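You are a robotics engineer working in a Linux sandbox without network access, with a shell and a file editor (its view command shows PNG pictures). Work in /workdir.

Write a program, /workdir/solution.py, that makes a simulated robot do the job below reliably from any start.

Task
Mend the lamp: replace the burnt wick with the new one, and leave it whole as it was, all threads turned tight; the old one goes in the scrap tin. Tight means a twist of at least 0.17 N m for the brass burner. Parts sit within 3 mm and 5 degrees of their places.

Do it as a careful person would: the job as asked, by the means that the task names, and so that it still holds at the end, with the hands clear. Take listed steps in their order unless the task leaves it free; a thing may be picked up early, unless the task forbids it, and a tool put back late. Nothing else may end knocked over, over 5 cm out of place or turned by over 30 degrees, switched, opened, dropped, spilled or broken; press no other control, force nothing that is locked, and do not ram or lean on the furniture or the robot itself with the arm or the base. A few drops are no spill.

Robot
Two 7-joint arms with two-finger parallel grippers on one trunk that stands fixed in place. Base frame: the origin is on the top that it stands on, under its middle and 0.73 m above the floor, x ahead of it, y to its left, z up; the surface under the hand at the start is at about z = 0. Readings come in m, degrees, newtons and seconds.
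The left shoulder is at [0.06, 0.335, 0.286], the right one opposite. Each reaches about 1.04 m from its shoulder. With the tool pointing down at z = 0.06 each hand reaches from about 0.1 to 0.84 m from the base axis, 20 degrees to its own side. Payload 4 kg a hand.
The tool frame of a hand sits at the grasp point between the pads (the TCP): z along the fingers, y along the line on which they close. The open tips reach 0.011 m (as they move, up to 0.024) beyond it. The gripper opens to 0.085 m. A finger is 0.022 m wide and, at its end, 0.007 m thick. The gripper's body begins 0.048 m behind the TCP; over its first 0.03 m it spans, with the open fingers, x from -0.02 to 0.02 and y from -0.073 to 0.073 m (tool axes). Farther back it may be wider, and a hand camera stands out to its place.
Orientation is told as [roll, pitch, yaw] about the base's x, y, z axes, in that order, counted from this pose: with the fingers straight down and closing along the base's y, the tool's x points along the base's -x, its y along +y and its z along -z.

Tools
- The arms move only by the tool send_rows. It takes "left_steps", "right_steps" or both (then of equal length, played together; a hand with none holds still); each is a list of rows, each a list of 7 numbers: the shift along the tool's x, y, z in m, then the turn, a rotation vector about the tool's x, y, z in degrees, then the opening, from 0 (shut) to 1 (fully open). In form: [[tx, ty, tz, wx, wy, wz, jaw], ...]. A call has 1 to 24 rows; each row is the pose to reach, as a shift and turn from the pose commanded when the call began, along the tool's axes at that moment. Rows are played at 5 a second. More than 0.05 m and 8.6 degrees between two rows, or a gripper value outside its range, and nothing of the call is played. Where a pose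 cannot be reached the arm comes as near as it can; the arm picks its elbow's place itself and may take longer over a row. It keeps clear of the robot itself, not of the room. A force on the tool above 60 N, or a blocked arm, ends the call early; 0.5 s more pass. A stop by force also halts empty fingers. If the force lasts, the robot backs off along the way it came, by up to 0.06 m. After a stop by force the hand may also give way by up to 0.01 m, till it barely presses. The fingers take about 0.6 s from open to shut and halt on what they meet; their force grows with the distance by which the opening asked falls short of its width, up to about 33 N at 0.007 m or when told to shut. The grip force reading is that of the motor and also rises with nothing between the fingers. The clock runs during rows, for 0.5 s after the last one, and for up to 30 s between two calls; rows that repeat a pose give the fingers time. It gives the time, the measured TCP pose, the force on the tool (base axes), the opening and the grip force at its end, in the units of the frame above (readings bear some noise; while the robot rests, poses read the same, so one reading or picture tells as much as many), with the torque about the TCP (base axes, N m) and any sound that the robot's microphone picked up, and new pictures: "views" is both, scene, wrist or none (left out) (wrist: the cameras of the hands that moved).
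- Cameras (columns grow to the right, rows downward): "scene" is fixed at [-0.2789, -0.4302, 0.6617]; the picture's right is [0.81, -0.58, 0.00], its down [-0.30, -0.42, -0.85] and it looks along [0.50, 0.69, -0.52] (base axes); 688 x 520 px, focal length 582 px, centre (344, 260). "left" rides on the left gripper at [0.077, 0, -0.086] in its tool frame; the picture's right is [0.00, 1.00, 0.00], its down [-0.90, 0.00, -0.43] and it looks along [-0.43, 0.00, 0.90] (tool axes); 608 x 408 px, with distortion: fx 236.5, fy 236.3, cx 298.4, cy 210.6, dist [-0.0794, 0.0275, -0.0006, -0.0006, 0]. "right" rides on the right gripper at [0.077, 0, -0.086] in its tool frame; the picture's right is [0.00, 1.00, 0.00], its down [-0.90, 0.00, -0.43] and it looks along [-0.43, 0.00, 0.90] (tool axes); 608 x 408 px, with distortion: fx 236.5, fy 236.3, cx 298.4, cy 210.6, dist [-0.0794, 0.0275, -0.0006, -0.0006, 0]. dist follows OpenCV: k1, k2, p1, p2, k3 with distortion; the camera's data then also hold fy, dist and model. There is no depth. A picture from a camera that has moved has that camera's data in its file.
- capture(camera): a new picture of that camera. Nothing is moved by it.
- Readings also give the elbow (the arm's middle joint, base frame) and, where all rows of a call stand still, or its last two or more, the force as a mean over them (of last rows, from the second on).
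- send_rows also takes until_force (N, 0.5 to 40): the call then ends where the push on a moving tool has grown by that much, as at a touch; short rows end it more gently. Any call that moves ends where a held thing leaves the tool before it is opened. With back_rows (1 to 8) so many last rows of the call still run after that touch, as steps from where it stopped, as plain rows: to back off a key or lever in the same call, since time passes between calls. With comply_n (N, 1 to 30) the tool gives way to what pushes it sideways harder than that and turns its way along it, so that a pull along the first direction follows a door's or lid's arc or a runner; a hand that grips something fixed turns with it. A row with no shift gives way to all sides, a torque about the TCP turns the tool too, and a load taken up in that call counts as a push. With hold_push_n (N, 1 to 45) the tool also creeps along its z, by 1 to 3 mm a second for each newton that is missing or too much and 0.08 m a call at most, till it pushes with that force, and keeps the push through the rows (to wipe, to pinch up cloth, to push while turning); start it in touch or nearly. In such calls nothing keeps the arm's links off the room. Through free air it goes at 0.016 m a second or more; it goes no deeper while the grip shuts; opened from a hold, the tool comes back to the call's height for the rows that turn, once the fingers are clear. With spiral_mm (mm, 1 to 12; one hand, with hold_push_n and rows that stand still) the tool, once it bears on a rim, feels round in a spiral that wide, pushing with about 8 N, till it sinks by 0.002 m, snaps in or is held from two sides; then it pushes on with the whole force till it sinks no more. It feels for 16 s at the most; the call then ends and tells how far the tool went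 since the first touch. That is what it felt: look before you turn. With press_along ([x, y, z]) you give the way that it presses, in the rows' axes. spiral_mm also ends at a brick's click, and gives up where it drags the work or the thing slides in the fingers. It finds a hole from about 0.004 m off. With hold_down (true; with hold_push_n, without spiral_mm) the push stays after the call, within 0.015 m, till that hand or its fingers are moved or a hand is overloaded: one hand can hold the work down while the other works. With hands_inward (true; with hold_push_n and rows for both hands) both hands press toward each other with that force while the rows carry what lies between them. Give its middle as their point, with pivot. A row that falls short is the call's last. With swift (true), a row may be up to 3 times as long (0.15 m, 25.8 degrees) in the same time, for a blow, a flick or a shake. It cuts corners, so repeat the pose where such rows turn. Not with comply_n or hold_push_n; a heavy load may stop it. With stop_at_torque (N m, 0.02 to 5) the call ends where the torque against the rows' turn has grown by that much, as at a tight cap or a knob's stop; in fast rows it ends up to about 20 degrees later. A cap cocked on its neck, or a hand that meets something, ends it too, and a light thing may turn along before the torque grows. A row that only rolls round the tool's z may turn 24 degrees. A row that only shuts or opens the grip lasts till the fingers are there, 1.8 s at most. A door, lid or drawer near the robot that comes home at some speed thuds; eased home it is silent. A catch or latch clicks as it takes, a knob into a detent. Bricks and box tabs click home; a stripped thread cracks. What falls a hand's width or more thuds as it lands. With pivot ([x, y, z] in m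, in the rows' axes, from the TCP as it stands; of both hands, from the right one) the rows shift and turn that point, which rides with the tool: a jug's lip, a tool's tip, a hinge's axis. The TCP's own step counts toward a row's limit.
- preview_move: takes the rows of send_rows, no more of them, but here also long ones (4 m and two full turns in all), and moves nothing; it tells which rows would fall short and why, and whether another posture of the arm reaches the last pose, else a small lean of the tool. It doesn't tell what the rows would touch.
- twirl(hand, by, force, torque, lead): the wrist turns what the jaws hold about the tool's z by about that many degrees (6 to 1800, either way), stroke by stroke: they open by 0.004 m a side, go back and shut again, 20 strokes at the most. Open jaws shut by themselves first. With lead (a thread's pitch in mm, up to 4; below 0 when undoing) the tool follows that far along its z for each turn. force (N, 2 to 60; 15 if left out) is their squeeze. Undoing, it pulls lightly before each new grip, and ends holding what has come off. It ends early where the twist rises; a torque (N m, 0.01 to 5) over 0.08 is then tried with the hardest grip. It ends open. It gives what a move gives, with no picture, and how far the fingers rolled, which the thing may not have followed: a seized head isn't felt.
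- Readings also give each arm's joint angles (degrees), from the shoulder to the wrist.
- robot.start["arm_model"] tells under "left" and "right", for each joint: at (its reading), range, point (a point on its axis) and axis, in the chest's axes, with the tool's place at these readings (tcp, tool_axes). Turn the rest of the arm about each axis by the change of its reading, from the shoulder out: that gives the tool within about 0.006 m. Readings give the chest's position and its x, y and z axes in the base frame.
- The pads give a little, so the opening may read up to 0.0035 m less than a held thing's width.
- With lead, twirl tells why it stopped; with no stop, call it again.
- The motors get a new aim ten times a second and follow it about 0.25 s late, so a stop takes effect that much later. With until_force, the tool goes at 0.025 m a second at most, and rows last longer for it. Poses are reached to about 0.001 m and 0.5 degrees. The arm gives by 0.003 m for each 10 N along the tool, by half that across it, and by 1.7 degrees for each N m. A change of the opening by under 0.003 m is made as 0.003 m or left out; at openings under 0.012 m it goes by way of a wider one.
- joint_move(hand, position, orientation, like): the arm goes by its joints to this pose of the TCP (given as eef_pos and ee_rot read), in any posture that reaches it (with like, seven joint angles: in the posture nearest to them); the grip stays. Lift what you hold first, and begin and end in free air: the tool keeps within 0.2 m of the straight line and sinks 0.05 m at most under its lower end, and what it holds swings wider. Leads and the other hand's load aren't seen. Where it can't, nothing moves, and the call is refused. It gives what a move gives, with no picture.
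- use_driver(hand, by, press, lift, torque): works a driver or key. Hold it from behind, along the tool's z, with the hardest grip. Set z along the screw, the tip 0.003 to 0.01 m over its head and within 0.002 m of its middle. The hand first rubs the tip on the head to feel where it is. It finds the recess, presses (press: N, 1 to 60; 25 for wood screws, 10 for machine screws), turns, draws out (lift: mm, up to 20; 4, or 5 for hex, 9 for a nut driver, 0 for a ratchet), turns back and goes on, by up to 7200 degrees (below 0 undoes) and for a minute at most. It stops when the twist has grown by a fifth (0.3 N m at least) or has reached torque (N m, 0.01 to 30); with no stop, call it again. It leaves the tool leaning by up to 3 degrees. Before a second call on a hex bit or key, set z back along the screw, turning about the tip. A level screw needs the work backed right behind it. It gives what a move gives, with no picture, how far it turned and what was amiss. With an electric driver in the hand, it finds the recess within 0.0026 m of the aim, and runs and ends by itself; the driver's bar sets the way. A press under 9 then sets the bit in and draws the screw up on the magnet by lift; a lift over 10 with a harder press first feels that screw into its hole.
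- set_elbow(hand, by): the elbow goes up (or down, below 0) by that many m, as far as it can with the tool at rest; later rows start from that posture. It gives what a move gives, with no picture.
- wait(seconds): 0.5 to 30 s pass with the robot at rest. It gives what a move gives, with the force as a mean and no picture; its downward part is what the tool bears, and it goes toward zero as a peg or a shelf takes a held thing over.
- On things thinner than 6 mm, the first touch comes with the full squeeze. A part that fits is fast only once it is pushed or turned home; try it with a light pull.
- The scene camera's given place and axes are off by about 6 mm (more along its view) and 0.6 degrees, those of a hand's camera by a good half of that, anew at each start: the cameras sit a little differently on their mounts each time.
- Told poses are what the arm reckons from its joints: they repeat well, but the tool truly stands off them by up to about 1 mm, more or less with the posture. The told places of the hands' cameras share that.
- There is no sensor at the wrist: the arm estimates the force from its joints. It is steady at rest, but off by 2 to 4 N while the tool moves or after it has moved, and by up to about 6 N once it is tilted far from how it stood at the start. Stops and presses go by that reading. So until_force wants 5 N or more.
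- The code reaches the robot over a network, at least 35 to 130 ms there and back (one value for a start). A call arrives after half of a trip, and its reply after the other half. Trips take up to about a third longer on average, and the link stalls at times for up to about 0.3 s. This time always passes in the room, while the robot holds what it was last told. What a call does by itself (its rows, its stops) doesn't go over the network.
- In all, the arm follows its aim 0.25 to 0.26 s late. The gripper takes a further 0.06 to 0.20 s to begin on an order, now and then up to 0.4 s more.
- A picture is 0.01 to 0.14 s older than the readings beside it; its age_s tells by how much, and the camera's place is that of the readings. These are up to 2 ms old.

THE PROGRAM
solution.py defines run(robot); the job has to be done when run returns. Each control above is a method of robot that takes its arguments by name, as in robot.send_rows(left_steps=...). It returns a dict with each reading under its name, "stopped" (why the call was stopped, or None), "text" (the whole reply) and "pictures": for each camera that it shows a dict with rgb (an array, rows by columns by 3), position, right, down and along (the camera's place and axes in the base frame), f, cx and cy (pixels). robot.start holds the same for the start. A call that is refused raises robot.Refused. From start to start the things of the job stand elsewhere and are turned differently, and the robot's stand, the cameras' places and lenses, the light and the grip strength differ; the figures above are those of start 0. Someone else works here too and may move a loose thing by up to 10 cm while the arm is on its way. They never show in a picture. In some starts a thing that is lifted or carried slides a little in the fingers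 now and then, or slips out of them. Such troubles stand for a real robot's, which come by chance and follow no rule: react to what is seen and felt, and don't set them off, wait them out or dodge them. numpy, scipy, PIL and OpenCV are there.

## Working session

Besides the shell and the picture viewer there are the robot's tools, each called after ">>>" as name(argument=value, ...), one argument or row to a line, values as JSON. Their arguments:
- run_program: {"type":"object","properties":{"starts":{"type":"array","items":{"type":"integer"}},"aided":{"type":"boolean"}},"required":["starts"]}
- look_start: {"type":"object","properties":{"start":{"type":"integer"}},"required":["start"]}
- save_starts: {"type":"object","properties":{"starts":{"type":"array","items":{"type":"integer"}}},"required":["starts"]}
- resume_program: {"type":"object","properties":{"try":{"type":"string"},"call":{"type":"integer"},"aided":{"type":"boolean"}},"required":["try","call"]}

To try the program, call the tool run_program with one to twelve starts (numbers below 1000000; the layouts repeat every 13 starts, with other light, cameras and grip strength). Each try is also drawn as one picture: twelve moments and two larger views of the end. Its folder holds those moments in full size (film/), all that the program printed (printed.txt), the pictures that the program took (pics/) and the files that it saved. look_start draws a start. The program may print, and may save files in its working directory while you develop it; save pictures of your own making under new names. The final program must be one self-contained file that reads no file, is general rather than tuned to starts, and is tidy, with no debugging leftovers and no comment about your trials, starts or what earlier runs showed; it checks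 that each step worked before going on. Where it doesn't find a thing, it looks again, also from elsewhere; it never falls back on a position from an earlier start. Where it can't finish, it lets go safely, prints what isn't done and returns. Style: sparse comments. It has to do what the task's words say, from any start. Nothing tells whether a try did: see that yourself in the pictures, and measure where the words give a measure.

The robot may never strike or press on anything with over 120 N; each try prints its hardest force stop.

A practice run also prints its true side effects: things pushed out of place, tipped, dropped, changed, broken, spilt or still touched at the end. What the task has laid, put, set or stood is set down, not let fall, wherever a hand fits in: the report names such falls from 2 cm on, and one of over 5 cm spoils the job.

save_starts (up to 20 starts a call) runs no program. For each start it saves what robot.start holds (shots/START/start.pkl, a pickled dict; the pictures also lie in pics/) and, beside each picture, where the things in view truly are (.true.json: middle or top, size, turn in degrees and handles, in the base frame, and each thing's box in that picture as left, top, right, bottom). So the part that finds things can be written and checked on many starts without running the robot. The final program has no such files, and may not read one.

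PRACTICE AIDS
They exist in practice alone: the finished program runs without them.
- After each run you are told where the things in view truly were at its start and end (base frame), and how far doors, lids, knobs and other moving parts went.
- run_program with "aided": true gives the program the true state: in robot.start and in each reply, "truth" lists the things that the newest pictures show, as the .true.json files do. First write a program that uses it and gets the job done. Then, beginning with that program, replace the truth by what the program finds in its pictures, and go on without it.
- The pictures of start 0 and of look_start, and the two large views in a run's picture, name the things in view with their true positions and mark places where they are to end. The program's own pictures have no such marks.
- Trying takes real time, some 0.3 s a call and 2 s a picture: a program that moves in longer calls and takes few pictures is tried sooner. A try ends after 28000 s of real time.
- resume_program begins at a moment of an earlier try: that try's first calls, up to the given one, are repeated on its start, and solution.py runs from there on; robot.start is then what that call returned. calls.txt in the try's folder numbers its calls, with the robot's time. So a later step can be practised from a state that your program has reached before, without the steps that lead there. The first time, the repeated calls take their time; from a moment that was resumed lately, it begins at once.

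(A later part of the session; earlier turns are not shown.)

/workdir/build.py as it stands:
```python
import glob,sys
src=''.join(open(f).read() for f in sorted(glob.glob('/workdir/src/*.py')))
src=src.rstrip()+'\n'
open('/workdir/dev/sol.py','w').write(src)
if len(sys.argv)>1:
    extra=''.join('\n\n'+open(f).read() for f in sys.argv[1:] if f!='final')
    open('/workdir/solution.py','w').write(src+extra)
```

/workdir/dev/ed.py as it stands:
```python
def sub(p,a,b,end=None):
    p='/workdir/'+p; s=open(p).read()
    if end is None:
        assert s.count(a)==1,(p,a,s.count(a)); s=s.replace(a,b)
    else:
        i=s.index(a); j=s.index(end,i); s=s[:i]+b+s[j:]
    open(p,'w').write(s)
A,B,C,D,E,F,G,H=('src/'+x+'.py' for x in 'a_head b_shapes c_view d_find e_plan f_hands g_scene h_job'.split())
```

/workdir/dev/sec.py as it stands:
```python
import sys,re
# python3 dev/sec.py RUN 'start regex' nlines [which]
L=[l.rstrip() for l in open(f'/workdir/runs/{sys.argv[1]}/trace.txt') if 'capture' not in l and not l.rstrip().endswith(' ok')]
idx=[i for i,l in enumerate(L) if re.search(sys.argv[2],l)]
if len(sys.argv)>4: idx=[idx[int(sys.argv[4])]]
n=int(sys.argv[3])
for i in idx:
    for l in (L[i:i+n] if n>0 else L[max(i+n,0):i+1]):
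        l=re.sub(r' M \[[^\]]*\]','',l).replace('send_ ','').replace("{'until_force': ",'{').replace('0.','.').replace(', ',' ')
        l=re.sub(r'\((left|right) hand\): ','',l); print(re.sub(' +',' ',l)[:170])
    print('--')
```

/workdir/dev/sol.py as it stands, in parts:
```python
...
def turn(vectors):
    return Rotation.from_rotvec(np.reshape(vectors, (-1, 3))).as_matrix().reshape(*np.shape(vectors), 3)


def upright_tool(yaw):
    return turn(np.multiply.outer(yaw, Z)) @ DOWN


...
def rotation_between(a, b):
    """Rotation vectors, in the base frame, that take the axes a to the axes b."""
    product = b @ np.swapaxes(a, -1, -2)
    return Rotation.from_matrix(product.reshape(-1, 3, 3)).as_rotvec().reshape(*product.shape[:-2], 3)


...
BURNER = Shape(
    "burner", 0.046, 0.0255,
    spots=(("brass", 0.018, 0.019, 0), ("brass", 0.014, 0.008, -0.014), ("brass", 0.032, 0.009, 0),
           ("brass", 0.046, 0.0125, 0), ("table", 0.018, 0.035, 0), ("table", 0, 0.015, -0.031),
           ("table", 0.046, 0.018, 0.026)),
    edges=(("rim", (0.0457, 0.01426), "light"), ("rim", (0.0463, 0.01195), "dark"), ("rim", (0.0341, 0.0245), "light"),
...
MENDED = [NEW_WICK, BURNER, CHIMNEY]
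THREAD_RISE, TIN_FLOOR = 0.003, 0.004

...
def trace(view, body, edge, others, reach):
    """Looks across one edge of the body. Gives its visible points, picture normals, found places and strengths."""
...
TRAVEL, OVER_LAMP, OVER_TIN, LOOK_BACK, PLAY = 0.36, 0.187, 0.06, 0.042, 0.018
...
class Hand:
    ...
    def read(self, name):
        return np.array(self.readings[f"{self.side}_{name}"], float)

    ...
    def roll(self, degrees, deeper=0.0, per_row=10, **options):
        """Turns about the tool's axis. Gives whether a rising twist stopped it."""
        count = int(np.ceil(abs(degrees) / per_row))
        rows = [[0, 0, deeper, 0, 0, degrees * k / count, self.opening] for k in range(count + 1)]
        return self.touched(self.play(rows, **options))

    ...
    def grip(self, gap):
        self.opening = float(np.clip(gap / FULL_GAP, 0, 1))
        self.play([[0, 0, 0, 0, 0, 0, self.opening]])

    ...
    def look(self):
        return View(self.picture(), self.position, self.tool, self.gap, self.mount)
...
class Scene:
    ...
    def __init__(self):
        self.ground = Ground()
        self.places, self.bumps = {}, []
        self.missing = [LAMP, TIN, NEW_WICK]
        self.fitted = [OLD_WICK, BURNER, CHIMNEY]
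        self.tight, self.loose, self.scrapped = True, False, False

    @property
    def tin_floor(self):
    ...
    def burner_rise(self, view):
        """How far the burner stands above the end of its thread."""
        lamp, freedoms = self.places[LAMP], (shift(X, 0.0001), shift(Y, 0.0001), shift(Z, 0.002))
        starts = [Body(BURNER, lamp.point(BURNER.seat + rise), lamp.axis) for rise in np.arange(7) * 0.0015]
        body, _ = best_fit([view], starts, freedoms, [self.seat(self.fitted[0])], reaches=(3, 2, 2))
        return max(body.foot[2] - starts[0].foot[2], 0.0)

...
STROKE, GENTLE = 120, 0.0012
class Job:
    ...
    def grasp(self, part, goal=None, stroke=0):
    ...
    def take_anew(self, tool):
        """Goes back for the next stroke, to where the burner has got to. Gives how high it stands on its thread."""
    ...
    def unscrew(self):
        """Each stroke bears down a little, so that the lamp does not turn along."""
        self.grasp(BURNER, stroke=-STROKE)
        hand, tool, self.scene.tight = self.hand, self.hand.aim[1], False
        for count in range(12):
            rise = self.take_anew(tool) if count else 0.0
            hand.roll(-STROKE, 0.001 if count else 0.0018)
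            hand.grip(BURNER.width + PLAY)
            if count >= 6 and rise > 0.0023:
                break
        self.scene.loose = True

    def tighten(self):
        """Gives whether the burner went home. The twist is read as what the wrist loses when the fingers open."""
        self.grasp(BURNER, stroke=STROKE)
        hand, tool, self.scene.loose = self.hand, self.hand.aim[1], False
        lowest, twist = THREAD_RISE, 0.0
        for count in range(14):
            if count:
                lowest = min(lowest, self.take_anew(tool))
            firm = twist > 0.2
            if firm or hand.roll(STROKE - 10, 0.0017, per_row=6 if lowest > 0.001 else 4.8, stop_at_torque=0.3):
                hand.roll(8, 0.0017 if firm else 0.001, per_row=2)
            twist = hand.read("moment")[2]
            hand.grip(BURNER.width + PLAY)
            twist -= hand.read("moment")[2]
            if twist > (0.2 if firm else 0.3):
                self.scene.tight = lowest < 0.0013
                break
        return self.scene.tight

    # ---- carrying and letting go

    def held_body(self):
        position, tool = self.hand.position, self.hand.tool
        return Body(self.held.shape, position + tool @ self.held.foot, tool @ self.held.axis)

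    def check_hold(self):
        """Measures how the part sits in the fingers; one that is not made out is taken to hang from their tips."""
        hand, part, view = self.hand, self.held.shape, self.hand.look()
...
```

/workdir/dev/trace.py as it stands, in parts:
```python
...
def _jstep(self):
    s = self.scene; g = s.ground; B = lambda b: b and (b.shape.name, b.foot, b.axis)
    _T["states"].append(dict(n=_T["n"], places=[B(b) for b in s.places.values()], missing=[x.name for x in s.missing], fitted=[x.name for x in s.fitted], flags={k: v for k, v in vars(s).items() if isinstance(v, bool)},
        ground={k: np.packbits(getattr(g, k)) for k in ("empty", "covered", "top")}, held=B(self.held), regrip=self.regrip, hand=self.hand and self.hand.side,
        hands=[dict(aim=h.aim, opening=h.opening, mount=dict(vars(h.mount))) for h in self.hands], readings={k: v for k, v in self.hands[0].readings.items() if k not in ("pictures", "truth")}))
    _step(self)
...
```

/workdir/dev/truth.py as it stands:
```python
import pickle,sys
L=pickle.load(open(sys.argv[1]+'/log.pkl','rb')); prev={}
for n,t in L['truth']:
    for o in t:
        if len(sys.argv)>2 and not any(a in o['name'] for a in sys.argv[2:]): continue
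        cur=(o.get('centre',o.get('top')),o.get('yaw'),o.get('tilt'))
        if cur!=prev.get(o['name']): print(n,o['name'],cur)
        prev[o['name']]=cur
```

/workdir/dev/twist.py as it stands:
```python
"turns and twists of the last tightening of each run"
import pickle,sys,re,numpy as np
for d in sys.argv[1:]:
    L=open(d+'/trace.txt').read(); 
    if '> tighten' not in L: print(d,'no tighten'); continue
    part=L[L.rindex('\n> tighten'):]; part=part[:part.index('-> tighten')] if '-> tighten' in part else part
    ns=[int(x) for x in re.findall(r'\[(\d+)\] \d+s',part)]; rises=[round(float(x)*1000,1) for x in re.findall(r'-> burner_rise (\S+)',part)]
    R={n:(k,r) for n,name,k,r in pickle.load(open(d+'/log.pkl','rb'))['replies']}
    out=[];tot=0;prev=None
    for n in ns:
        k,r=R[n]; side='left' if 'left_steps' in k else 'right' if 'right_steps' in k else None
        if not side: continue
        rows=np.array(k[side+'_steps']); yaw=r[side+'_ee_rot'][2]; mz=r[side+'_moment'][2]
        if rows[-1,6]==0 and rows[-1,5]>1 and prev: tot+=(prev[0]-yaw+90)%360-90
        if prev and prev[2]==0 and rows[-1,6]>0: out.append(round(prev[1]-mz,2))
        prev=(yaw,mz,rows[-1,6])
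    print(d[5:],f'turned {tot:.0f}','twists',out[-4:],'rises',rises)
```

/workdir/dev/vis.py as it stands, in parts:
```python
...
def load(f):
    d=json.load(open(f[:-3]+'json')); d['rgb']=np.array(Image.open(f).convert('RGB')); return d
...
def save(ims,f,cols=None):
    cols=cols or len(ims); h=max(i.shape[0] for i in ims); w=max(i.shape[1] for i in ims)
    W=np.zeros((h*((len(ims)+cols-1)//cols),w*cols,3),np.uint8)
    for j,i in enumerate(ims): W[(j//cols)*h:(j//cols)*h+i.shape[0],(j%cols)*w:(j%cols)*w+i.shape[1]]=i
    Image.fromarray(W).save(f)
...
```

```bash
cd /workdir && cat > dev/tw2.py <<'E'
import pickle,sys,re,numpy as np
for d in sys.argv[1:]:
    d='runs/'+d; L=open(d+'/trace.txt').read(); part=L[L.rindex('\n> tighten'):]; part=part[:part.index('-> tighten')]
    ns=[int(x) for x in re.findall(r'\[(\d+)\] \d+s',part)]
    R={n:(k,r) for n,name,k,r in pickle.load(open(d+'/log.pkl','rb'))['replies']}; prev=None; print(d); line=''
    for n in ns:
        k,r=R[n]; side='left' if 'left_steps' in k else 'right' if 'right_steps' in k else None
        if not side: continue
        rows=np.array(k[side+'_steps']); yaw=r[side+'_ee_rot'][2]; mz=r[side+'_moment'][2]; f=r[side+'_wrist_force']
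        if prev and (rows[-1,6]==0 or prev[2]==0):
            what='shut' if prev[2] else 'open' if rows[-1,6] else f'roll{(prev[0]-yaw+90)%360-90:.0f}'+('!' if r['stopped'] else '')
            line+=f" {what} M{mz:.2f} F({f[0]:.0f},{f[1]:.0f},{f[2]:.0f}) g{r[side+'_finger_gap']*1000:.1f};"
            if what=='open': print(line); line=''
        prev=(yaw,mz,rows[-1,6])
E
python3 dev/tw2.py 024_start54 025_start68 025_start76
```

```text
runs/024_start54
 shut M0.28 F(-2,-0,1) g50.7; roll110 M0.09 F(1,-2,6) g50.7; open M0.05 F(0,0,2) g68.6;
 shut M0.07 F(-1,-0,4) g50.3; roll110 M0.09 F(0,-2,5) g50.3; open M0.06 F(-0,0,2) g68.3;
 shut M0.07 F(-1,1,3) g49.5; roll110 M0.02 F(0,-1,5) g49.5; open M0.11 F(-0,-1,2) g68.6;
 shut M-0.01 F(-0,1,2) g50.7; roll110 M-0.05 F(-1,-1,6) g50.7; open M0.08 F(-1,-0,2) g68.6;
 shut M-0.09 F(-2,-1,2) g50.3; roll110 M-0.02 F(-2,-0,4) g50.3; open M0.02 F(-2,1,1) g68.6;
 shut M-0.06 F(-1,0,2) g49.5; roll110 M0.05 F(0,-1,5) g49.5; open M0.00 F(1,-0,1) g68.6;
 shut M-0.02 F(-1,1,2) g50.7; roll43! M-0.19 F(-0,1,3) g50.7; roll7 M0.30 F(-1,1,5) g50.7; open M0.00 F(-1,1,2) g68.6;
 shut M-0.15 F(-1,2,1) g50.3; roll8 M-0.01 F(-1,2,4) g49.5; open M0.05 F(-2,2,2) g69.0;
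 shut M0.08 F(-1,-0,3) g50.7; roll3! M-0.26 F(-3,-0,2) g50.7; roll7 M0.47 F(-1,0,4) g50.3; open M0.02 F(-2,-0,2) g68.6;
runs/025_start68
 shut M-0.15 F(1,-1,0) g50.4; roll110 M-0.07 F(-0,-2,4) g50.4; open M-0.09 F(0,-1,-0) g69.7;
 shut M0.06 F(-1,-2,-0) g50.8; roll110 M0.01 F(1,-1,2) g50.8; open M0.03 F(1,-0,-1) g68.8;
 shut M-0.24 F(1,-1,-2) g49.7; roll21! M0.08 F(-0,-1,-0) g49.7; roll8 M0.06 F(-1,-0,2) g49.7; open M-0.22 F(1,-1,-1) g68.3;
 shut M-0.15 F(1,-1,-1) g49.2; roll8 M-0.08 F(-0,-2,3) g49.2; open M-0.23 F(-0,-0,-1) g68.3;
 shut M-0.12 F(2,0,0) g50.4; roll110 M-0.19 F(-1,-2,2) g50.4; open M-0.11 F(-1,0,-1) g68.3;
 shut M-0.15 F(-0,-1,-1) g49.2; roll110 M-0.07 F(-0,-2,3) g49.2; open M-0.06 F(1,0,0) g68.3;
 shut M-0.06 F(0,0,-0) g50.8; roll110 M0.12 F(0,-0,3) g50.8; open M-0.12 F(-1,-2,-0) g68.8;
 shut M-0.11 F(0,-0,-2) g50.4; roll8 M-0.03 F(-0,-2,3) g50.4; open M-0.07 F(0,-1,-1) g68.3;
 shut M-0.12 F(1,-0,1) g50.8; roll110 M0.16 F(-0,0,3) g50.8; open M-0.23 F(-0,-0,-1) g68.8;
runs/025_start76
 shut M0.02 F(-0,1,-1) g50.8; roll110 M-0.03 F(-2,-1,3) g50.8; open M-0.16 F(-1,2,0) g68.8;
 shut M-0.06 F(-2,1,-2) g49.2; roll110 M-0.01 F(0,2,5) g49.2; open M-0.03 F(0,1,1) g68.4;
 shut M-0.06 F(1,-3,-0) g50.4; roll110 M0.03 F(1,-5,4) g50.4; open M-0.02 F(2,-2,0) g68.8;
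 shut M-0.08 F(-0,1,1) g50.8; roll110 M-0.06 F(1,-1,2) g50.8; open M0.01 F(-0,0,-0) g68.8;
 shut M-0.09 F(-0,0,-1) g49.2; roll110 M0.01 F(1,-1,2) g49.2; open M0.01 F(0,-0,-1) g69.6;
 shut M-0.02 F(-0,-1,-2) g50.4; roll110 M0.01 F(0,-1,3) g50.4; open M-0.02 F(-1,1,-1) g68.8;
 shut M-0.07 F(1,-1,-1) g50.8; roll54! M-0.30 F(-1,-0,0) g50.8; roll7 M0.18 F(1,-2,4) g50.8; open M-0.04 F(0,-1,1) g68.8;
 shut M-0.06 F(0,1,-2) g50.8; roll7 M0.37 F(2,-3,3) g50.8; open M-0.20 F(2,-2,-2) g68.8;
```

```bash
cd /workdir; cat > dev/tw3.py <<'E'
import pickle,sys,re,glob,numpy as np
rows_all=[]
for d in sorted(glob.glob('runs/02[0-5]_*')):
    L=open(d+'/trace.txt').read()
    if L.count('\n> tighten')!=1 or '-> tighten' not in L: continue
    part=L[L.rindex('\n> tighten'):]; part=part[:part.index('-> tighten')]
    ns=[int(x) for x in re.findall(r'\[(\d+)\] \d+s',part)]; G=pickle.load(open(d+'/log.pkl','rb'))
    R={n:(k,r) for n,name,k,r in G['replies']}; prev=None; tot=0; TR=[]
    for n,t in G['truth']:
        o={x['name']:x for x in t}
        if 'brass burner' in o and 'oil lamp base' in o and n>ns[0]: TR.append((n,o['brass burner']['yaw'],o['oil lamp base']['yaw']))
    strokes=[]
    for n in ns:
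        k,r=R[n]; side='left' if 'left_steps' in k else 'right' if 'right_steps' in k else None
        if not side: continue
        rows=np.array(k[side+'_steps']); yaw=r[side+'_ee_rot'][2]; mz=r[side+'_moment'][2]
        if prev and rows[-1,6]==0 and prev[2]==0: tot+=(prev[0]-yaw+90)%360-90
        if prev and prev[2]==0 and rows[-1,6]>0:
            true=lamp=np.nan
            if TR:
                a=[x for x in TR if x[0]>n][0]; rel=(TR[0][1]-TR[0][2])-(a[1]-a[2]); true=tot+(rel-tot+180)%360-180; lamp=TR[0][2]-a[2]
            strokes.append((tot,true,lamp,prev[1]-mz,(prev[0]-yaw+90)%360-90,prev[1],mz))
        prev=(yaw,mz,rows[-1,6])
    rows_all+=[(*s,i==len(strokes)-1) for i,s in enumerate(strokes)]
    if TR: print(d[5:],' '.join(f'[{s[0]:.0f} true {s[1]:.0f} lamp {s[2]:.0f} tw {s[3]:.2f} dy {s[4]:.1f}]' for s in strokes if s[0]>680))
a=np.array(rows_all); np.save('tmp/tw.npy',a); mid=a[a[:,0]<670]; last=a[a[:,7]>0]
print('mid',len(mid),'twist',mid[:,3].mean().round(3),mid[:,3].std().round(3),np.sort(mid[:,3])[-6:].round(2),'dy',mid[:,4].mean().round(3),mid[:,4].std().round(3),np.sort(mid[:,4])[-6:].round(1),'corr',np.corrcoef(mid[:,3],mid[:,4])[0,1].round(2))
print('last',len(last),'twist',last[:,3].mean().round(3),last[:,3].std().round(3),'dy',last[:,4].mean().round(3),last[:,4].std().round(3),np.sort(last[:,4]).round(1))
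E
python3 dev/tw3.py
```

```text
020_start13 [726 true 719 lamp 7 tw 0.40 dy 1.0]
020_start14 [716 true 717 lamp 0 tw 0.31 dy 1.0]
020_start15 [717 true 720 lamp 0 tw 0.35 dy 0.6]
020_start16 [717 true 718 lamp 0 tw 0.38 dy 0.5]
020_start18 [714 true 716 lamp -1 tw 0.24 dy 0.5] [721 true 721 lamp 1 tw 0.45 dy 1.0]
020_start20 [734 true 720 lamp 5 tw 0.33 dy 0.5]
020_start23 [720 true 720 lamp 0 tw 0.29 dy 0.5] [727 true 720 lamp 6 tw 0.53 dy -0.1]
021_start19 [714 true 712 lamp 0 tw 0.35 dy 0.5]
021_start21 [727 true 720 lamp 2 tw 0.24 dy 0.0] [734 true 720 lamp 2 tw 0.26 dy 0.6]
021_start22 [704 true 703 lamp 0 tw 0.14 dy 0.0] [723 true 720 lamp 1 tw 0.41 dy 1.0]
021_start24 [725 true 721 lamp 6 tw 0.43 dy 0.5]
021_start26 [718 true 718 lamp 0 tw 0.34 dy 0.6]
021_start27 [723 true 720 lamp 1 tw 0.36 dy -0.1]
021_start31 [727 true 721 lamp 6 tw 0.46 dy 1.1]
021_start33 [712 true 709 lamp 0 tw 0.21 dy 0.5] [719 true 716 lamp 0 tw 0.26 dy 0.5]
021_start38 [689 true 690 lamp 0 tw -0.05 dy 0.0] [712 true 712 lamp 0 tw 0.20 dy 0.5] [721 true 720 lamp 1 tw 0.35 dy 1.0]
022_start39 [705 true 704 lamp 0 tw 0.13 dy 0.5] [723 true 720 lamp 3 tw 0.41 dy 0.5]
022_start41 [711 true 712 lamp 0 tw 0.23 dy 0.5] [719 true 719 lamp 0 tw 0.13 dy 0.5] [728 true 721 lamp 7 tw 0.41 dy 1.0]
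022_start49 [712 true 712 lamp 0 tw 0.27 dy 0.5] [719 true 720 lamp 0 tw 0.25 dy 0.8]
023_start40 [728 true 720 lamp 7 tw 0.50 dy 0.6]
023_start41 [719 true 719 lamp 0 tw 0.28 dy 0.6] [727 true 720 lamp 7 tw 0.26 dy 0.0]
023_start44 [723 true 721 lamp 4 tw 0.38 dy 0.8]
023_start46 [713 true 713 lamp 0 tw 0.23 dy 0.5] [720 true 721 lamp 0 tw 0.26 dy 0.5]
023_start47 [734 true 720 lamp 7 tw 0.53 dy 1.1]
023_start48 [707 true 707 lamp 0 tw 0.26 dy 0.5] [714 true 714 lamp 0 tw 0.29 dy 0.0]
023_start51 [720 true 721 lamp 1 tw 0.47 dy 1.0]
mid 307 twist 0.018 0.055 [0.15 0.16 0.16 0.16 0.24 0.28] dy 0.033 0.097 [0.5 0.5 0.5 0.5 0.5 0.5] corr -0.05
last 50 twist 0.387 0.078 dy 0.632 0.356 [-0.1 -0.1  0.   0.   0.   0.   0.   0.1  0.5  0.5  0.5  0.5  0.5  0.5
  0.5  0.5  0.5  0.5  0.5  0.5  0.5  0.5  0.5  0.6  0.6  0.6  0.6  0.6
  0.7  0.8  0.8  0.8  0.8  0.8  1.   1.   1.   1.   1.   1.   1.   1.
  1.   1.   1.   1.1  1.1  1.1  1.1  1.1]
```

```bash
cd /workdir && cat > dev/e5.py <<'E'
from ed import *
sub(B,"THREAD_RISE, TIN_FLOOR = 0.003, 0.004","THREAD_RISE, THREAD_TURN, TIN_FLOOR = 0.003, 720.0, 0.004")
sub(G,"        self.tight, self.loose, self.scrapped = True, False, False\n","        self.tight, self.loose, self.scrapped = True, False, False\n        self.turn_left = 0.0\n")
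sub(H,"        self.scene.loose = True\n","        self.scene.loose, self.scene.turn_left = True, THREAD_TURN\n")
sub(H,'''    def tighten(self):''','''    def tighten(self):
        """Gives whether the burner went home.

        The twist is what the wrist loses when the fingers open. That reading is noisy, so it has to come
        where the thread should end, or three times running.
        """
        self.grasp(BURNER, stroke=STROKE)
        hand, scene, tool = self.hand, self.scene, self.hand.aim[1]
        scene.loose, lowest, felt = False, THREAD_RISE, 0
        for count in range(18):
            if count:
                lowest = min(lowest, self.take_anew(tool))
            start, firm = hand.tool, felt or -20 < scene.turn_left < 6
            sweep = min(scene.turn_left + 4, STROKE - 10) if scene.turn_left > 0 else STROKE - 10
            if firm or hand.roll(sweep, 0.0017, per_row=6 if lowest > 0.001 else 4.8, stop_at_torque=0.3):
                hand.roll(8, 0.0017 if firm else 0.001, per_row=2)
            scene.turn_left += np.degrees(rotation_between(start, hand.tool)[2])
            twist = hand.read("moment")[2]
            hand.grip(BURNER.width + PLAY)
            felt = felt + 1 if twist - hand.read("moment")[2] > 0.2 else 0
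            if felt >= (1 if -40 < scene.turn_left < 3 else 3):
                scene.tight = scene.burner_rise(hand.look()) < 0.0013 or lowest < 0.0013
                break
        return scene.tight

''','''    # ---- carrying and letting go''')
E
python3 dev/e5.py; python3 - <<'E'
import sys; sys.path.insert(0,'/workdir/dev')
import numpy as np, sol as S
t=S.upright_tool(0.3); print(np.degrees(S.rotation_between(t,t@S.turn(np.radians(110)*S.Z))))
E
```

```text
[  -0.   -0. -110.]
```

```bash
cd /workdir && python3 - <<'E'
import sys; sys.path.insert(0,'dev')
from ed import *
sub(H,"scene.tight = scene.burner_rise(hand.look()) < 0.0013 or lowest < 0.0013","scene.tight = lowest < 0.0013")
E
sed -i 's/if isinstance(v, bool)}/if isinstance(v, (bool, np.bool_, float))}/' dev/trace.py
python3 build.py dev/trace.py && cp -r src tmp/src_026
```

```text
(no output)
```

>>> run_program(
  starts=[68,77,78,79,80,81,82,83,84,85,86,87],
  aided=true,
)

```text
start 68: the program ran to its end; ended at 583 s after 338 calls; force stops 0; side effects: none; picture: runs/026_start68/film.png
truly, at the start (base frame, m): oil lamp base middle [0.172, 0.213, 0.081], turned -99.0 degrees; glass chimney middle [0.172, 0.213, 0.203], turned -99.0 degrees; brass burner middle [0.172, 0.213, 0.135], turned -99.0 degrees; burnt wick middle [0.172, 0.213, 0.143], turned -99.0 degrees; paraffin scrap top [0.135, -0.2, 0.004], turned -96.0 degrees; lamp leaflet middle [0.439, 0.427, 0.133], turned -95.0 degrees
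truly, at the end (base frame, m): oil lamp base middle [0.172, 0.214, 0.081], turned -104.0 degrees; new wick middle [0.172, 0.214, 0.143], turned -100.0 degrees; glass chimney middle [0.171, 0.213, 0.203], turned -99.0 degrees; brass burner middle [0.172, 0.214, 0.135], turned 58.0 degrees; burnt wick middle [0.134, -0.2, 0.027], turned 36.0 degrees; paraffin scrap top [0.135, -0.2, 0.004], turned -96.0 degrees
Trying again: the new wick has moved
The lamp is mended.
clock 583 calls 338 cpu 51

start 77: the program ran to its end; ended at 553 s after 337 calls; force stops 0; side effects: none; picture: runs/026_start77/film.png
truly, at the start (base frame, m): oil lamp base middle [0.141, 0.033, 0.081], turned -70.0 degrees; new wick middle [0.24, -0.162, 0.023], turned 161.0 degrees; glass chimney middle [0.141, 0.033, 0.203], turned -70.0 degrees; brass burner middle [0.141, 0.033, 0.135], turned -70.0 degrees; burnt wick middle [0.141, 0.033, 0.143], turned -70.0 degrees; paraffin scrap top [0.067, -0.148, 0.004], turned -2.0 degrees; lamp leaflet middle [0.462, 0.258, 0.133], turned -107.0 degrees
truly, at the end (base frame, m): oil lamp base middle [0.142, 0.033, 0.081], turned -70.0 degrees; new wick middle [0.143, 0.033, 0.143], turned 23.0 degrees; glass chimney middle [0.142, 0.033, 0.203], turned 15.0 degrees; brass burner middle [0.142, 0.033, 0.135], turned 52.0 degrees; burnt wick middle [0.067, -0.148, 0.027], turned -70.0 degrees; paraffin scrap top [0.067, -0.148, 0.004], turned -2.0 degrees
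The lamp is mended.
clock 553 calls 337 cpu 44

start 78: the program ran to its end; ended at 554 s after 326 calls; force stops 0; side effects: none; picture: runs/026_start78/film.png
truly, at the start (base frame, m): oil lamp base middle [0.122, 0.166, 0.081], turned -65.0 degrees; new wick middle [0.242, 0.047, 0.023], turned 43.0 degrees; glass chimney middle [0.122, 0.166, 0.203], turned -65.0 degrees; brass burner middle [0.122, 0.166, 0.135], turned -65.0 degrees; burnt wick middle [0.122, 0.166, 0.143], turned -65.0 degrees; paraffin scrap top [0.193, -0.07, 0.004], turned -56.0 degrees; lamp leaflet middle [0.454, 0.276, 0.133], turned -99.0 degrees
truly, at the end (base frame, m): oil lamp base middle [0.122, 0.167, 0.081], turned -67.0 degrees; new wick middle [0.122, 0.167, 0.143], turned 126.0 degrees; glass chimney middle [0.122, 0.167, 0.203], turned -20.0 degrees; brass burner middle [0.122, 0.167, 0.135], turned 179.0 degrees; burnt wick middle [0.193, -0.069, 0.027], turned -65.0 degrees; paraffin scrap top [0.193, -0.07, 0.004], turned -56.0 degrees
The lamp is mended.
clock 554 calls 326 cpu 45

start 79: the program ran to its end; ended at 606 s after 348 calls; force stops 0; side effects: none; picture: runs/026_start79/film.png
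truly, at the start (base frame, m): oil lamp base middle [0.245, 0.257, 0.081], turned -136.0 degrees; new wick middle [0.128, 0.081, 0.023], turned 145.0 degrees; glass chimney middle [0.245, 0.257, 0.203], turned -136.0 degrees; brass burner middle [0.245, 0.257, 0.135], turned -136.0 degrees; burnt wick middle [0.245, 0.257, 0.143], turned -136.0 degrees; paraffin scrap top [0.054, 0.191, 0.004], turned -69.0 degrees; lamp leaflet middle [0.342, 0.64, 0.133], turned -109.0 degrees
truly, at the end (base frame, m): oil lamp base middle [0.246, 0.257, 0.081], turned -136.0 degrees; new wick middle [0.246, 0.258, 0.143], turned 10.0 degrees; glass chimney middle [0.245, 0.258, 0.203], turned -50.0 degrees; brass burner middle [0.246, 0.257, 0.135], turned -151.0 degrees; burnt wick middle [0.054, 0.191, 0.027], turned -96.0 degrees; paraffin scrap top [0.054, 0.191, 0.004], turned -69.0 degrees
The lamp is mended.
clock 606 calls 348 cpu 46

start 80: the program ran to its end; ended at 600 s after 344 calls; force stops 0; side effects: none; picture: runs/026_start80/film.png
truly, at the start (base frame, m): oil lamp base middle [0.13, 0.139, 0.081], turned -127.0 degrees; new wick middle [0.169, -0.094, 0.023], turned -83.0 degrees; glass chimney middle [0.13, 0.139, 0.203], turned -127.0 degrees; brass burner middle [0.13, 0.139, 0.135], turned -127.0 degrees; burnt wick middle [0.13, 0.139, 0.143], turned -127.0 degrees; paraffin scrap top [0.135, -0.2, 0.004], turned -96.0 degrees; lamp leaflet middle [0.449, 0.289, 0.133], turned -105.0 degrees
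truly, at the end (base frame, m): oil lamp base middle [0.13, 0.139, 0.081], turned -127.0 degrees; new wick middle [0.131, 0.139, 0.143], turned 142.0 degrees; glass chimney middle [0.13, 0.139, 0.203], turned -127.0 degrees; brass burner middle [0.13, 0.139, 0.135], turned -44.0 degrees; burnt wick middle [0.136, -0.201, 0.027], turned 8.0 degrees; paraffin scrap top [0.135, -0.2, 0.004], turned -96.0 degrees
The lamp is mended.
clock 600 calls 344 cpu 50

start 81: the program ran to its end; ended at 551 s after 329 calls; force stops 0; side effects: none; picture: runs/026_start81/film.png
truly, at the start (base frame, m): oil lamp base middle [0.172, 0.213, 0.081], turned -99.0 degrees; new wick middle [0.137, 0.011, 0.023], turned -180.0 degrees; glass chimney middle [0.172, 0.213, 0.203], turned -99.0 degrees; brass burner middle [0.172, 0.213, 0.135], turned -99.0 degrees; burnt wick middle [0.172, 0.213, 0.143], turned -99.0 degrees; paraffin scrap top [0.135, -0.2, 0.004], turned -96.0 degrees; lamp leaflet middle [0.439, 0.427, 0.133], turned -95.0 degrees
truly, at the end (base frame, m): oil lamp base middle [0.172, 0.213, 0.081], turned -99.0 degrees; new wick middle [0.172, 0.214, 0.143], turned -95.0 degrees; glass chimney middle [0.171, 0.214, 0.203], turned -99.0 degrees; brass burner middle [0.172, 0.213, 0.135], turned 62.0 degrees; burnt wick middle [0.135, -0.2, 0.027], turned 36.0 degrees; paraffin scrap top [0.135, -0.2, 0.004], turned -96.0 degrees
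The lamp is mended.
clock 551 calls 329 cpu 45

start 82: the program ran to its end; ended at 531 s after 322 calls; force stops 0; side effects: none; picture: runs/026_start82/film.png
truly, at the start (base frame, m): oil lamp base middle [0.151, 0.041, 0.081], turned 136.0 degrees; new wick middle [0.039, 0.216, 0.023], turned -168.0 degrees; glass chimney middle [0.151, 0.041, 0.203], turned 136.0 degrees; brass burner middle [0.151, 0.041, 0.135], turned 136.0 degrees; burnt wick middle [0.151, 0.041, 0.143], turned 136.0 degrees; paraffin scrap top [0.226, 0.296, 0.004], turned -112.0 degrees
truly, at the end (base frame, m): oil lamp base middle [0.152, 0.041, 0.081], turned 135.0 degrees; new wick middle [0.152, 0.042, 0.143], turned -170.0 degrees; glass chimney middle [0.152, 0.041, 0.203], turned 140.0 degrees; brass burner middle [0.152, 0.041, 0.135], turned 34.0 degrees; burnt wick middle [0.226, 0.296, 0.027], turned 136.0 degrees; paraffin scrap top [0.226, 0.296, 0.004], turned -112.0 degrees
The lamp is mended.
clock 531 calls 322 cpu 49

start 83: the program ran to its end; ended at 623 s after 350 calls; force stops 0; side effects: none; picture: runs/026_start83/film.png
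truly, at the start (base frame, m): oil lamp base middle [0.176, 0.165, 0.081], turned -95.0 degrees; new wick middle [0.161, 0.056, 0.023], turned -25.0 degrees; glass chimney middle [0.176, 0.165, 0.203], turned -95.0 degrees; brass burner middle [0.176, 0.165, 0.135], turned -95.0 degrees; burnt wick middle [0.176, 0.165, 0.143], turned -95.0 degrees; paraffin scrap top [0.135, -0.1, 0.004], turned -96.0 degrees; lamp leaflet middle [0.41, 0.438, 0.133], turned -77.0 degrees
truly, at the end (base frame, m): oil lamp base middle [0.176, 0.165, 0.081], turned -95.0 degrees; new wick middle [0.176, 0.165, 0.143], turned -28.0 degrees; glass chimney middle [0.176, 0.164, 0.203], turned -54.0 degrees; brass burner middle [0.176, 0.165, 0.135], turned -157.0 degrees; burnt wick middle [0.136, -0.099, 0.027], turned 40.0 degrees; paraffin scrap top [0.135, -0.1, 0.004], turned -96.0 degrees
The lamp is mended.
clock 623 calls 350 cpu 48

start 84: the program ran to its end; ended at 585 s after 287 calls; force stops 0; side effects: paraffin burner on the floor; picture: runs/026_start84/film.png
truly, at the start (base frame, m): oil lamp base middle [0.019, -0.15, 0.081], turned 45.0 degrees; new wick middle [0.147, -0.03, 0.023], turned -10.0 degrees; glass chimney middle [0.019, -0.15, 0.203], turned 45.0 degrees; brass burner middle [0.019, -0.15, 0.135], turned 45.0 degrees; paraffin scrap top [0.015, 0.15, 0.004], turned 84.0 degrees
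truly, at the end (base frame, m): oil lamp base middle [0.018, -0.151, 0.081], turned 140.0 degrees; new wick middle [0.147, -0.03, 0.023], turned -10.0 degrees; glass chimney middle [0.15, -0.18, 0.075], turned 45.0 degrees; brass burner middle [0.103, -0.313, -0.704], turned 31.0 degrees; burnt wick middle [0.018, -0.151, 0.143], turned 135.0 degrees; paraffin scrap top [0.015, 0.15, 0.004], turned 84.0 degrees
Trying again: the burner does not come off
Trying again: stopped in row 5 (right hand): the held thing left the tool; the commanded pose is now the measured one
Stopping: cannot find the burner
Not done: old wick into the tin, new wick onto the lamp, burner onto the lamp, chimney onto the lamp, burner tight
clock 585 calls 287 cpu 50

start 85: the program ran to its end; ended at 574 s after 332 calls; force stops 0; side effects: none; picture: runs/026_start85/film.png
truly, at the start (base frame, m): oil lamp base middle [0.208, 0.181, 0.081], turned -126.0 degrees; new wick middle [0.016, 0.131, 0.023], turned -67.0 degrees; glass chimney middle [0.208, 0.181, 0.203], turned -126.0 degrees; brass burner middle [0.208, 0.181, 0.135], turned -126.0 degrees; burnt wick middle [0.208, 0.181, 0.143], turned -126.0 degrees; paraffin scrap top [0.135, -0.1, 0.004], turned -96.0 degrees; lamp leaflet middle [0.304, 0.513, 0.133], turned -76.0 degrees
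truly, at the end (base frame, m): oil lamp base middle [0.208, 0.182, 0.081], turned -126.0 degrees; new wick middle [0.208, 0.182, 0.143], turned -67.0 degrees; glass chimney middle [0.209, 0.181, 0.203], turned -86.0 degrees; brass burner middle [0.208, 0.182, 0.135], turned 131.0 degrees; burnt wick middle [0.134, -0.099, 0.027], turned 9.0 degrees; paraffin scrap top [0.135, -0.1, 0.004], turned -96.0 degrees
The lamp is mended.
clock 574 calls 332 cpu 49

start 86: the program ran to its end; ended at 703 s after 402 calls; force stops 0; side effects: none; picture: runs/026_start86/film.png
truly, at the start (base frame, m): oil lamp base middle [0.142, 0.189, 0.081], turned -93.0 degrees; new wick middle [0.084, 0.009, 0.023], turned 12.0 degrees; glass chimney middle [0.142, 0.189, 0.203], turned -93.0 degrees; brass burner middle [0.142, 0.189, 0.135], turned -93.0 degrees; burnt wick middle [0.142, 0.189, 0.143], turned -93.0 degrees; paraffin scrap top [0.135, -0.1, 0.004], turned -96.0 degrees; lamp leaflet middle [0.453, 0.419, 0.133], turned -105.0 degrees; scrap tin middle [0.135, -0.1, 0.013], turned -96.0 degrees
truly, at the end (base frame, m): oil lamp base middle [0.142, 0.189, 0.081], turned -93.0 degrees; new wick middle [0.142, 0.188, 0.143], turned -27.0 degrees; glass chimney middle [0.141, 0.189, 0.203], turned -93.0 degrees; brass burner middle [0.142, 0.189, 0.135], turned 110.0 degrees; burnt wick middle [0.135, -0.1, 0.027], turned -9.0 degrees; paraffin scrap top [0.135, -0.1, 0.004], turned -96.0 degrees
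Trying again: the burner has moved
Trying again: the burner has moved
The lamp is mended.
clock 703 calls 402 cpu 56

start 87: the program ran to its end; ended at 566 s after 345 calls; force stops 0; side effects: none; picture: runs/026_start87/film.png
truly, at the start (base frame, m): oil lamp base middle [0.153, 0.079, 0.081], turned -129.0 degrees; new wick middle [0.048, -0.164, 0.023], turned -17.0 degrees; glass chimney middle [0.153, 0.079, 0.203], turned -129.0 degrees; brass burner middle [0.153, 0.079, 0.135], turned -129.0 degrees; burnt wick middle [0.153, 0.079, 0.143], turned -129.0 degrees; paraffin scrap top [0.178, -0.177, 0.004], turned -7.0 degrees; lamp leaflet middle [0.458, 0.258, 0.133], turned -84.0 degrees; scrap tin middle [0.178, -0.177, 0.013], turned -7.0 degrees
truly, at the end (base frame, m): oil lamp base middle [0.152, 0.08, 0.081], turned -129.0 degrees; new wick middle [0.152, 0.079, 0.143], turned -17.0 degrees; glass chimney middle [0.152, 0.079, 0.203], turned -93.0 degrees; brass burner middle [0.152, 0.08, 0.135], turned 77.0 degrees; burnt wick middle [0.178, -0.178, 0.027], turned -129.0 degrees; paraffin scrap top [0.178, -0.177, 0.004], turned -7.0 degrees
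The lamp is mended.
clock 566 calls 345 cpu 42
```

```bash
cd /workdir && python3 dev/tw3.py | grep 026_; cat > dev/un.py <<'E'
import pickle,sys,re,numpy as np
for d in sys.argv[1:]:
    d='runs/'+d; L=open(d+'/trace.txt').read(); part=L[L.index('\n> unscrew'):]; part=part[:part.index('\n> pick')]
    ns=[int(x) for x in re.findall(r'\[(\d+)\] \d+s',part)]; G=pickle.load(open(d+'/log.pkl','rb'))
    R={n:(k,r) for n,name,k,r in G['replies']}; prev=None; print(d); line=''
    TR=[(n,o['brass burner']['yaw'],o['oil lamp base']['yaw'],o['brass burner']['centre'][2]) for n,t in G['truth'] for o in [{x['name']:x for x in t}] if 'brass burner' in o and 'oil lamp base' in o]
    for n in ns:
        k,r=R[n]; side='left' if 'left_steps' in k else 'right' if 'right_steps' in k else None
        if not side: continue
        rows=np.array(k[side+'_steps']); yaw=r[side+'_ee_rot'][2]; mz=r[side+'_moment'][2]; f=r[side+'_wrist_force']
        if prev and (rows[-1,6]==0 or prev[2]==0):
            what='shut' if prev[2] else 'open' if rows[-1,6] else f'roll{(yaw-prev[0]+90)%360-90:.0f}'+('!' if r['stopped'] else '')
            line+=f" {what} z{r[side+'_eef_pos'][2]*1000:.1f} M{mz:.2f} F({f[0]:.0f},{f[1]:.0f},{f[2]:.1f}) g{r[side+'_finger_gap']*1000:.1f}"+(f" {r[side+'_grasp_force']}N" if what=='shut' else '')+';'
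            if what=='open': print(line,[x[1:] for x in TR if x[0]>n][:1]); line=''
        prev=(yaw,mz,rows[-1,6])
    print(re.findall(r'-> burner_rise (\S+)',part))
E
python3 dev/un.py 026_start84; python3 dev/sec.py 026_start84 'Trouble stopped' -9; python3 dev/truth.py runs/026_start84 "brass burner" | tail -4
```

```text
runs/026_start84
 shut z138.1 M0.13 F(2,0,0.0) g50.8 29.6N; roll120 z138.6 M-0.07 F(2,4,4.7) g50.8; open z138.6 M-0.03 F(2,1,0.4) g69.1; [(165.0, 45.0, 0.136)]
 shut z138.6 M-0.07 F(2,-1,-0.2) g50.8 29.3N; roll120 z139.3 M-0.18 F(2,1,4.3) g50.8; open z139.2 M-0.16 F(2,-0,0.2) g69.1; [(-75.0, 45.0, 0.136)]
 shut z139.0 M-0.05 F(1,1,0.2) g50.8 29.9N; roll120 z139.5 M-0.01 F(4,-1,0.5) g50.8; open z137.9 M-0.02 F(4,-1,-1.0) g69.1; [(45.0, 45.0, 0.137)]
 shut z139.3 M-0.06 F(1,0,-1.4) g50.8 29.8N; roll120 z139.8 M0.05 F(2,1,1.6) g50.8; open z139.7 M0.09 F(1,-0,-2.6) g69.1; [(165.0, 45.0, 0.137)]
 shut z140.3 M0.19 F(2,-1,-2.1) g50.8 29.7N; roll120 z140.8 M0.02 F(1,1,2.5) g50.8; open z140.8 M0.05 F(1,-0,-1.8) g69.1; [(-75.0, 45.0, 0.138)]
 shut z140.8 M0.08 F(3,-0,-2.0) g50.8 29.4N; roll120 z141.2 M0.01 F(1,1,1.5) g50.8; open z141.2 M0.00 F(1,0,-2.3) g69.1; [(46.0, 45.0, 0.138)]
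 shut z140.8 M0.02 F(2,-1,-1.3) g50.8 29.5N; roll120 z140.8 M0.15 F(4,-1,0.8) g50.8; open z139.8 M0.20 F(4,-2,-1.4) g69.1; [(166.0, 45.0, 0.138)]
['0.0007', '0.0012', '0.0015', '0.0022', '0.0026', '0.0033']
 [226] 436s r n7 [.0184 -.1511 .1857] [-.2 14.1 59.8] F [.4 -.5 -1.5] gap .0508
> place t=436
 [228] 438s r n2 [.0182 -.1514 .2131] [-.2 14.1 59.8] F [.6 -2.0 -1.7] gap .0508
 fit ['229_right'] burner@[.0184 -.1513 .1872] ax[-.004 -.0 1.0] moved [-.1 -.3 .0] sup .65
 -> hold 229_right burner@[.0184 -.1513 .1872] ax[-.004 -.0 1.0] tcp at .0259 best .94
 [230] 440s r n4 [.0862 -.1082 .2127] [-.1 14.2 47.1] F [.1 -1.6 .0] gap .0508
 [231] 442s r n8 [.1689 -.055 .1007] [.1 14.3 17.1] F [1.4 -.7 -1.0] gap .0508
 [232] 443s r n5 [.1495 .0418 .1012] [.1 13.9 -12.3] F [1.2 -1.3 -.7] gap .0504
 [233] 445s r n5 [.1342 .1209 .0609] [-.4 14.1 -25.4] F [1.1 -1.5 .6] gap .0248 STOP row 5 the held thing left the tool
!! Trouble stopped in row 5 the held thing left the tool; the commanded pose is now the measured one
--
207 brass burner ([0.019, -0.151, 0.138], -95.0, 0)
225 brass burner ([0.019, -0.151, 0.15], -95.0, 0)
229 brass burner ([0.019, -0.151, 0.21], -95.0, 0)
243 brass burner ([0.103, -0.313, -0.704], 31.0, 90)
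```

```bash
cd /workdir && sed -i 's/02\[0-5\]_/0[23][0-9]_/' dev/tw3.py && python3 dev/tw3.py | grep 026_; python3 dev/sec.py 026_start84 'does not come off' -9; sed -i "s/part=L\[L.index('\\\\n> unscrew'):\]/part=L[L.rindex('\\\\n> unscrew'):]/" dev/un.py; python3 dev/un.py 026_start84;  python3 dev/truth.py runs/026_start84 "brass burner" "oil lamp" | sed -n 8,30p
```

```text
026_start68 [728 true 720 lamp 5 tw 0.33 dy 1.0]
026_start77 [711 true 712 lamp 0 tw 0.32 dy 0.5] [718 true 719 lamp 0 tw 0.31 dy -0.1]
026_start78 [710 true 710 lamp 0 tw 0.17 dy 0.5] [726 true 720 lamp 2 tw 0.48 dy 1.1]
026_start79 [728 true 720 lamp 0 tw 0.13 dy 0.5] [735 true 720 lamp 0 tw 0.23 dy 0.5]
026_start80 [716 true 716 lamp 0 tw 0.19 dy 0.5] [723 true 720 lamp 0 tw 0.34 dy 0.0]
026_start81 [709 true 710 lamp 0 tw 0.15 dy 0.5] [719 true 720 lamp 0 tw 0.33 dy 0.5]
026_start82 [703 true 705 lamp -1 tw 0.14 dy 0.5] [714 true 716 lamp -1 tw 0.41 dy 0.5] [721 true 720 lamp 1 tw 0.45 dy 0.0]
026_start83 [724 true 720 lamp 0 tw 0.29 dy 0.3]
026_start85 [715 true 715 lamp 0 tw 0.20 dy 0.5] [722 true 720 lamp 0 tw 0.25 dy 1.0]
026_start86 [711 true 710 lamp 0 tw 0.03 dy 0.0] [723 true 722 lamp 0 tw 0.22 dy 0.5]
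026_start87 [689 true 689 lamp 0 tw 0.02 dy 0.0] [711 true 710 lamp 0 tw 0.26 dy 0.5] [718 true 718 lamp 0 tw 0.31 dy 0.0]
 [142] 272s r n13 [.0257 -.1367 .2027] [.0 -14.0 -119.9] F [.8 -1.3 .6] gap .0691
 fit ['134_right' '137_right' '141_right'] lamp@[.0187 -.1503 -.0] ax[-.002 -.001 1.0] moved [.3 -.1 -.0] sup .74 mount [2.4 1.2 -.7 3.0 2.6 .2]
 fit ['143_right'] lamp@[.0183 -.1504 .0] ax[-.001 .0 1.0] moved [-.2 -.1 .0] sup .71
 [144] 273s r n1 [.026 -.1366 .204] [.0 -13.9 -12.1] F [.9 -1.4 .1] gap .0691
 [145] 277s r n17 {7} [.0176 -.1508 .1407] [.1 -14.0 -12.1] F [1.0 -.8 2.1] gap .0691
 fit ['146_right'] lamp@[.0187 -.1508 .0002] ax[-.001 .001 1.0] moved [.5 -.3 .2] sup .67
 [147] 279s r n1 [.0179 -.1506 .1408] [.0 -14.0 -12.0] F [.7 -.8 1.8] gap .0492
 [148] 281s r n4 {7} [.018 -.1509 .1523] [.0 -13.9 -12.0] F [1.0 -1.1 -1.9] gap .0492 STOP row 4 touch; the commanded pose now lies on the row's line as far along as the 
 [149] 282s r n4 [.0185 -.1498 .1454] [.2 -14.2 -12.0] F [.7 -3.6 16.0] gap .0492
!! Trouble the burner does not come off
--
runs/026_start84
 shut z138.3 M-0.07 F(2,-3,-0.6) g50.8 29.8N; roll120 z137.0 M-0.04 F(1,-1,-0.3) g50.4; open z135.9 M-0.08 F(1,-0,0.2) g68.4; [(-97.0, 140.0, 0.138)]
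 shut z141.4 M-0.03 F(1,-0,-1.5) g50.4 29.7N; roll120 z141.3 M-0.08 F(1,-2,0.7) g50.4; open z140.1 M0.05 F(1,-1,-1.7) g68.4; [(24.0, 140.0, 0.138)]
 shut z140.7 M0.04 F(-0,-1,-1.9) g50.4 29.3N; roll120 z140.7 M-0.04 F(2,-0,2.8) g50.4; open z139.6 M-0.05 F(2,-1,0.4) g68.4; [(144.0, 140.0, 0.138)]
 shut z141.8 M-0.15 F(3,1,-1.4) g50.4 29.2N; roll120 z141.8 M0.07 F(-0,-1,2.3) g50.4; open z140.7 M0.12 F(-0,-0,-0.4) g68.4; [(-96.0, 140.0, 0.138)]
 shut z140.7 M-0.14 F(1,0,-0.4) g49.9 29.2N; roll120 z140.7 M0.04 F(1,-1,2.0) g49.9; open z139.9 M0.03 F(0,-2,-0.5) g69.1; [(24.0, 140.0, 0.138)]
 shut z140.8 M0.05 F(2,-1,-0.3) g49.9 29.7N; roll120 z140.8 M-0.03 F(2,-1,1.3) g49.9; open z139.6 M0.11 F(2,-1,-0.3) g69.1; [(145.0, 140.0, 0.138)]
 shut z141.1 M-0.08 F(3,0,1.8) g49.9 30.3N; roll120 z140.9 M-0.02 F(1,-0,2.3) g49.9; open z139.9 M-0.07 F(2,-2,-0.6) g69.1; [(-95.0, 140.0, 0.138)]
['0.0034', '0.003', '0.0039', '0.0032', '0.003', '0.0032']
120 brass burner ([0.019, -0.15, 0.138], 46.0, 0)
131 brass burner ([0.019, -0.151, 0.138], 166.0, 0)
156 brass burner ([0.019, -0.15, 0.138], 165.0, 0)
166 oil lamp base ([0.018, -0.151, 0.081], 140.0, 0)
166 brass burner ([0.018, -0.151, 0.138], -97.0, 0)
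172 brass burner ([0.018, -0.15, 0.138], 24.0, 0)
178 brass burner ([0.018, -0.151, 0.138], 144.0, 0)
184 brass burner ([0.019, -0.151, 0.138], -96.0, 0)
190 brass burner ([0.018, -0.15, 0.138], 24.0, 0)
196 brass burner ([0.019, -0.151, 0.138], 145.0, 0)
207 brass burner ([0.019, -0.151, 0.138], -95.0, 0)
225 brass burner ([0.019, -0.151, 0.15], -95.0, 0)
229 brass burner ([0.019, -0.151, 0.21], -95.0, 0)
243 brass burner ([0.103, -0.313, -0.704], 31.0, 90)
```

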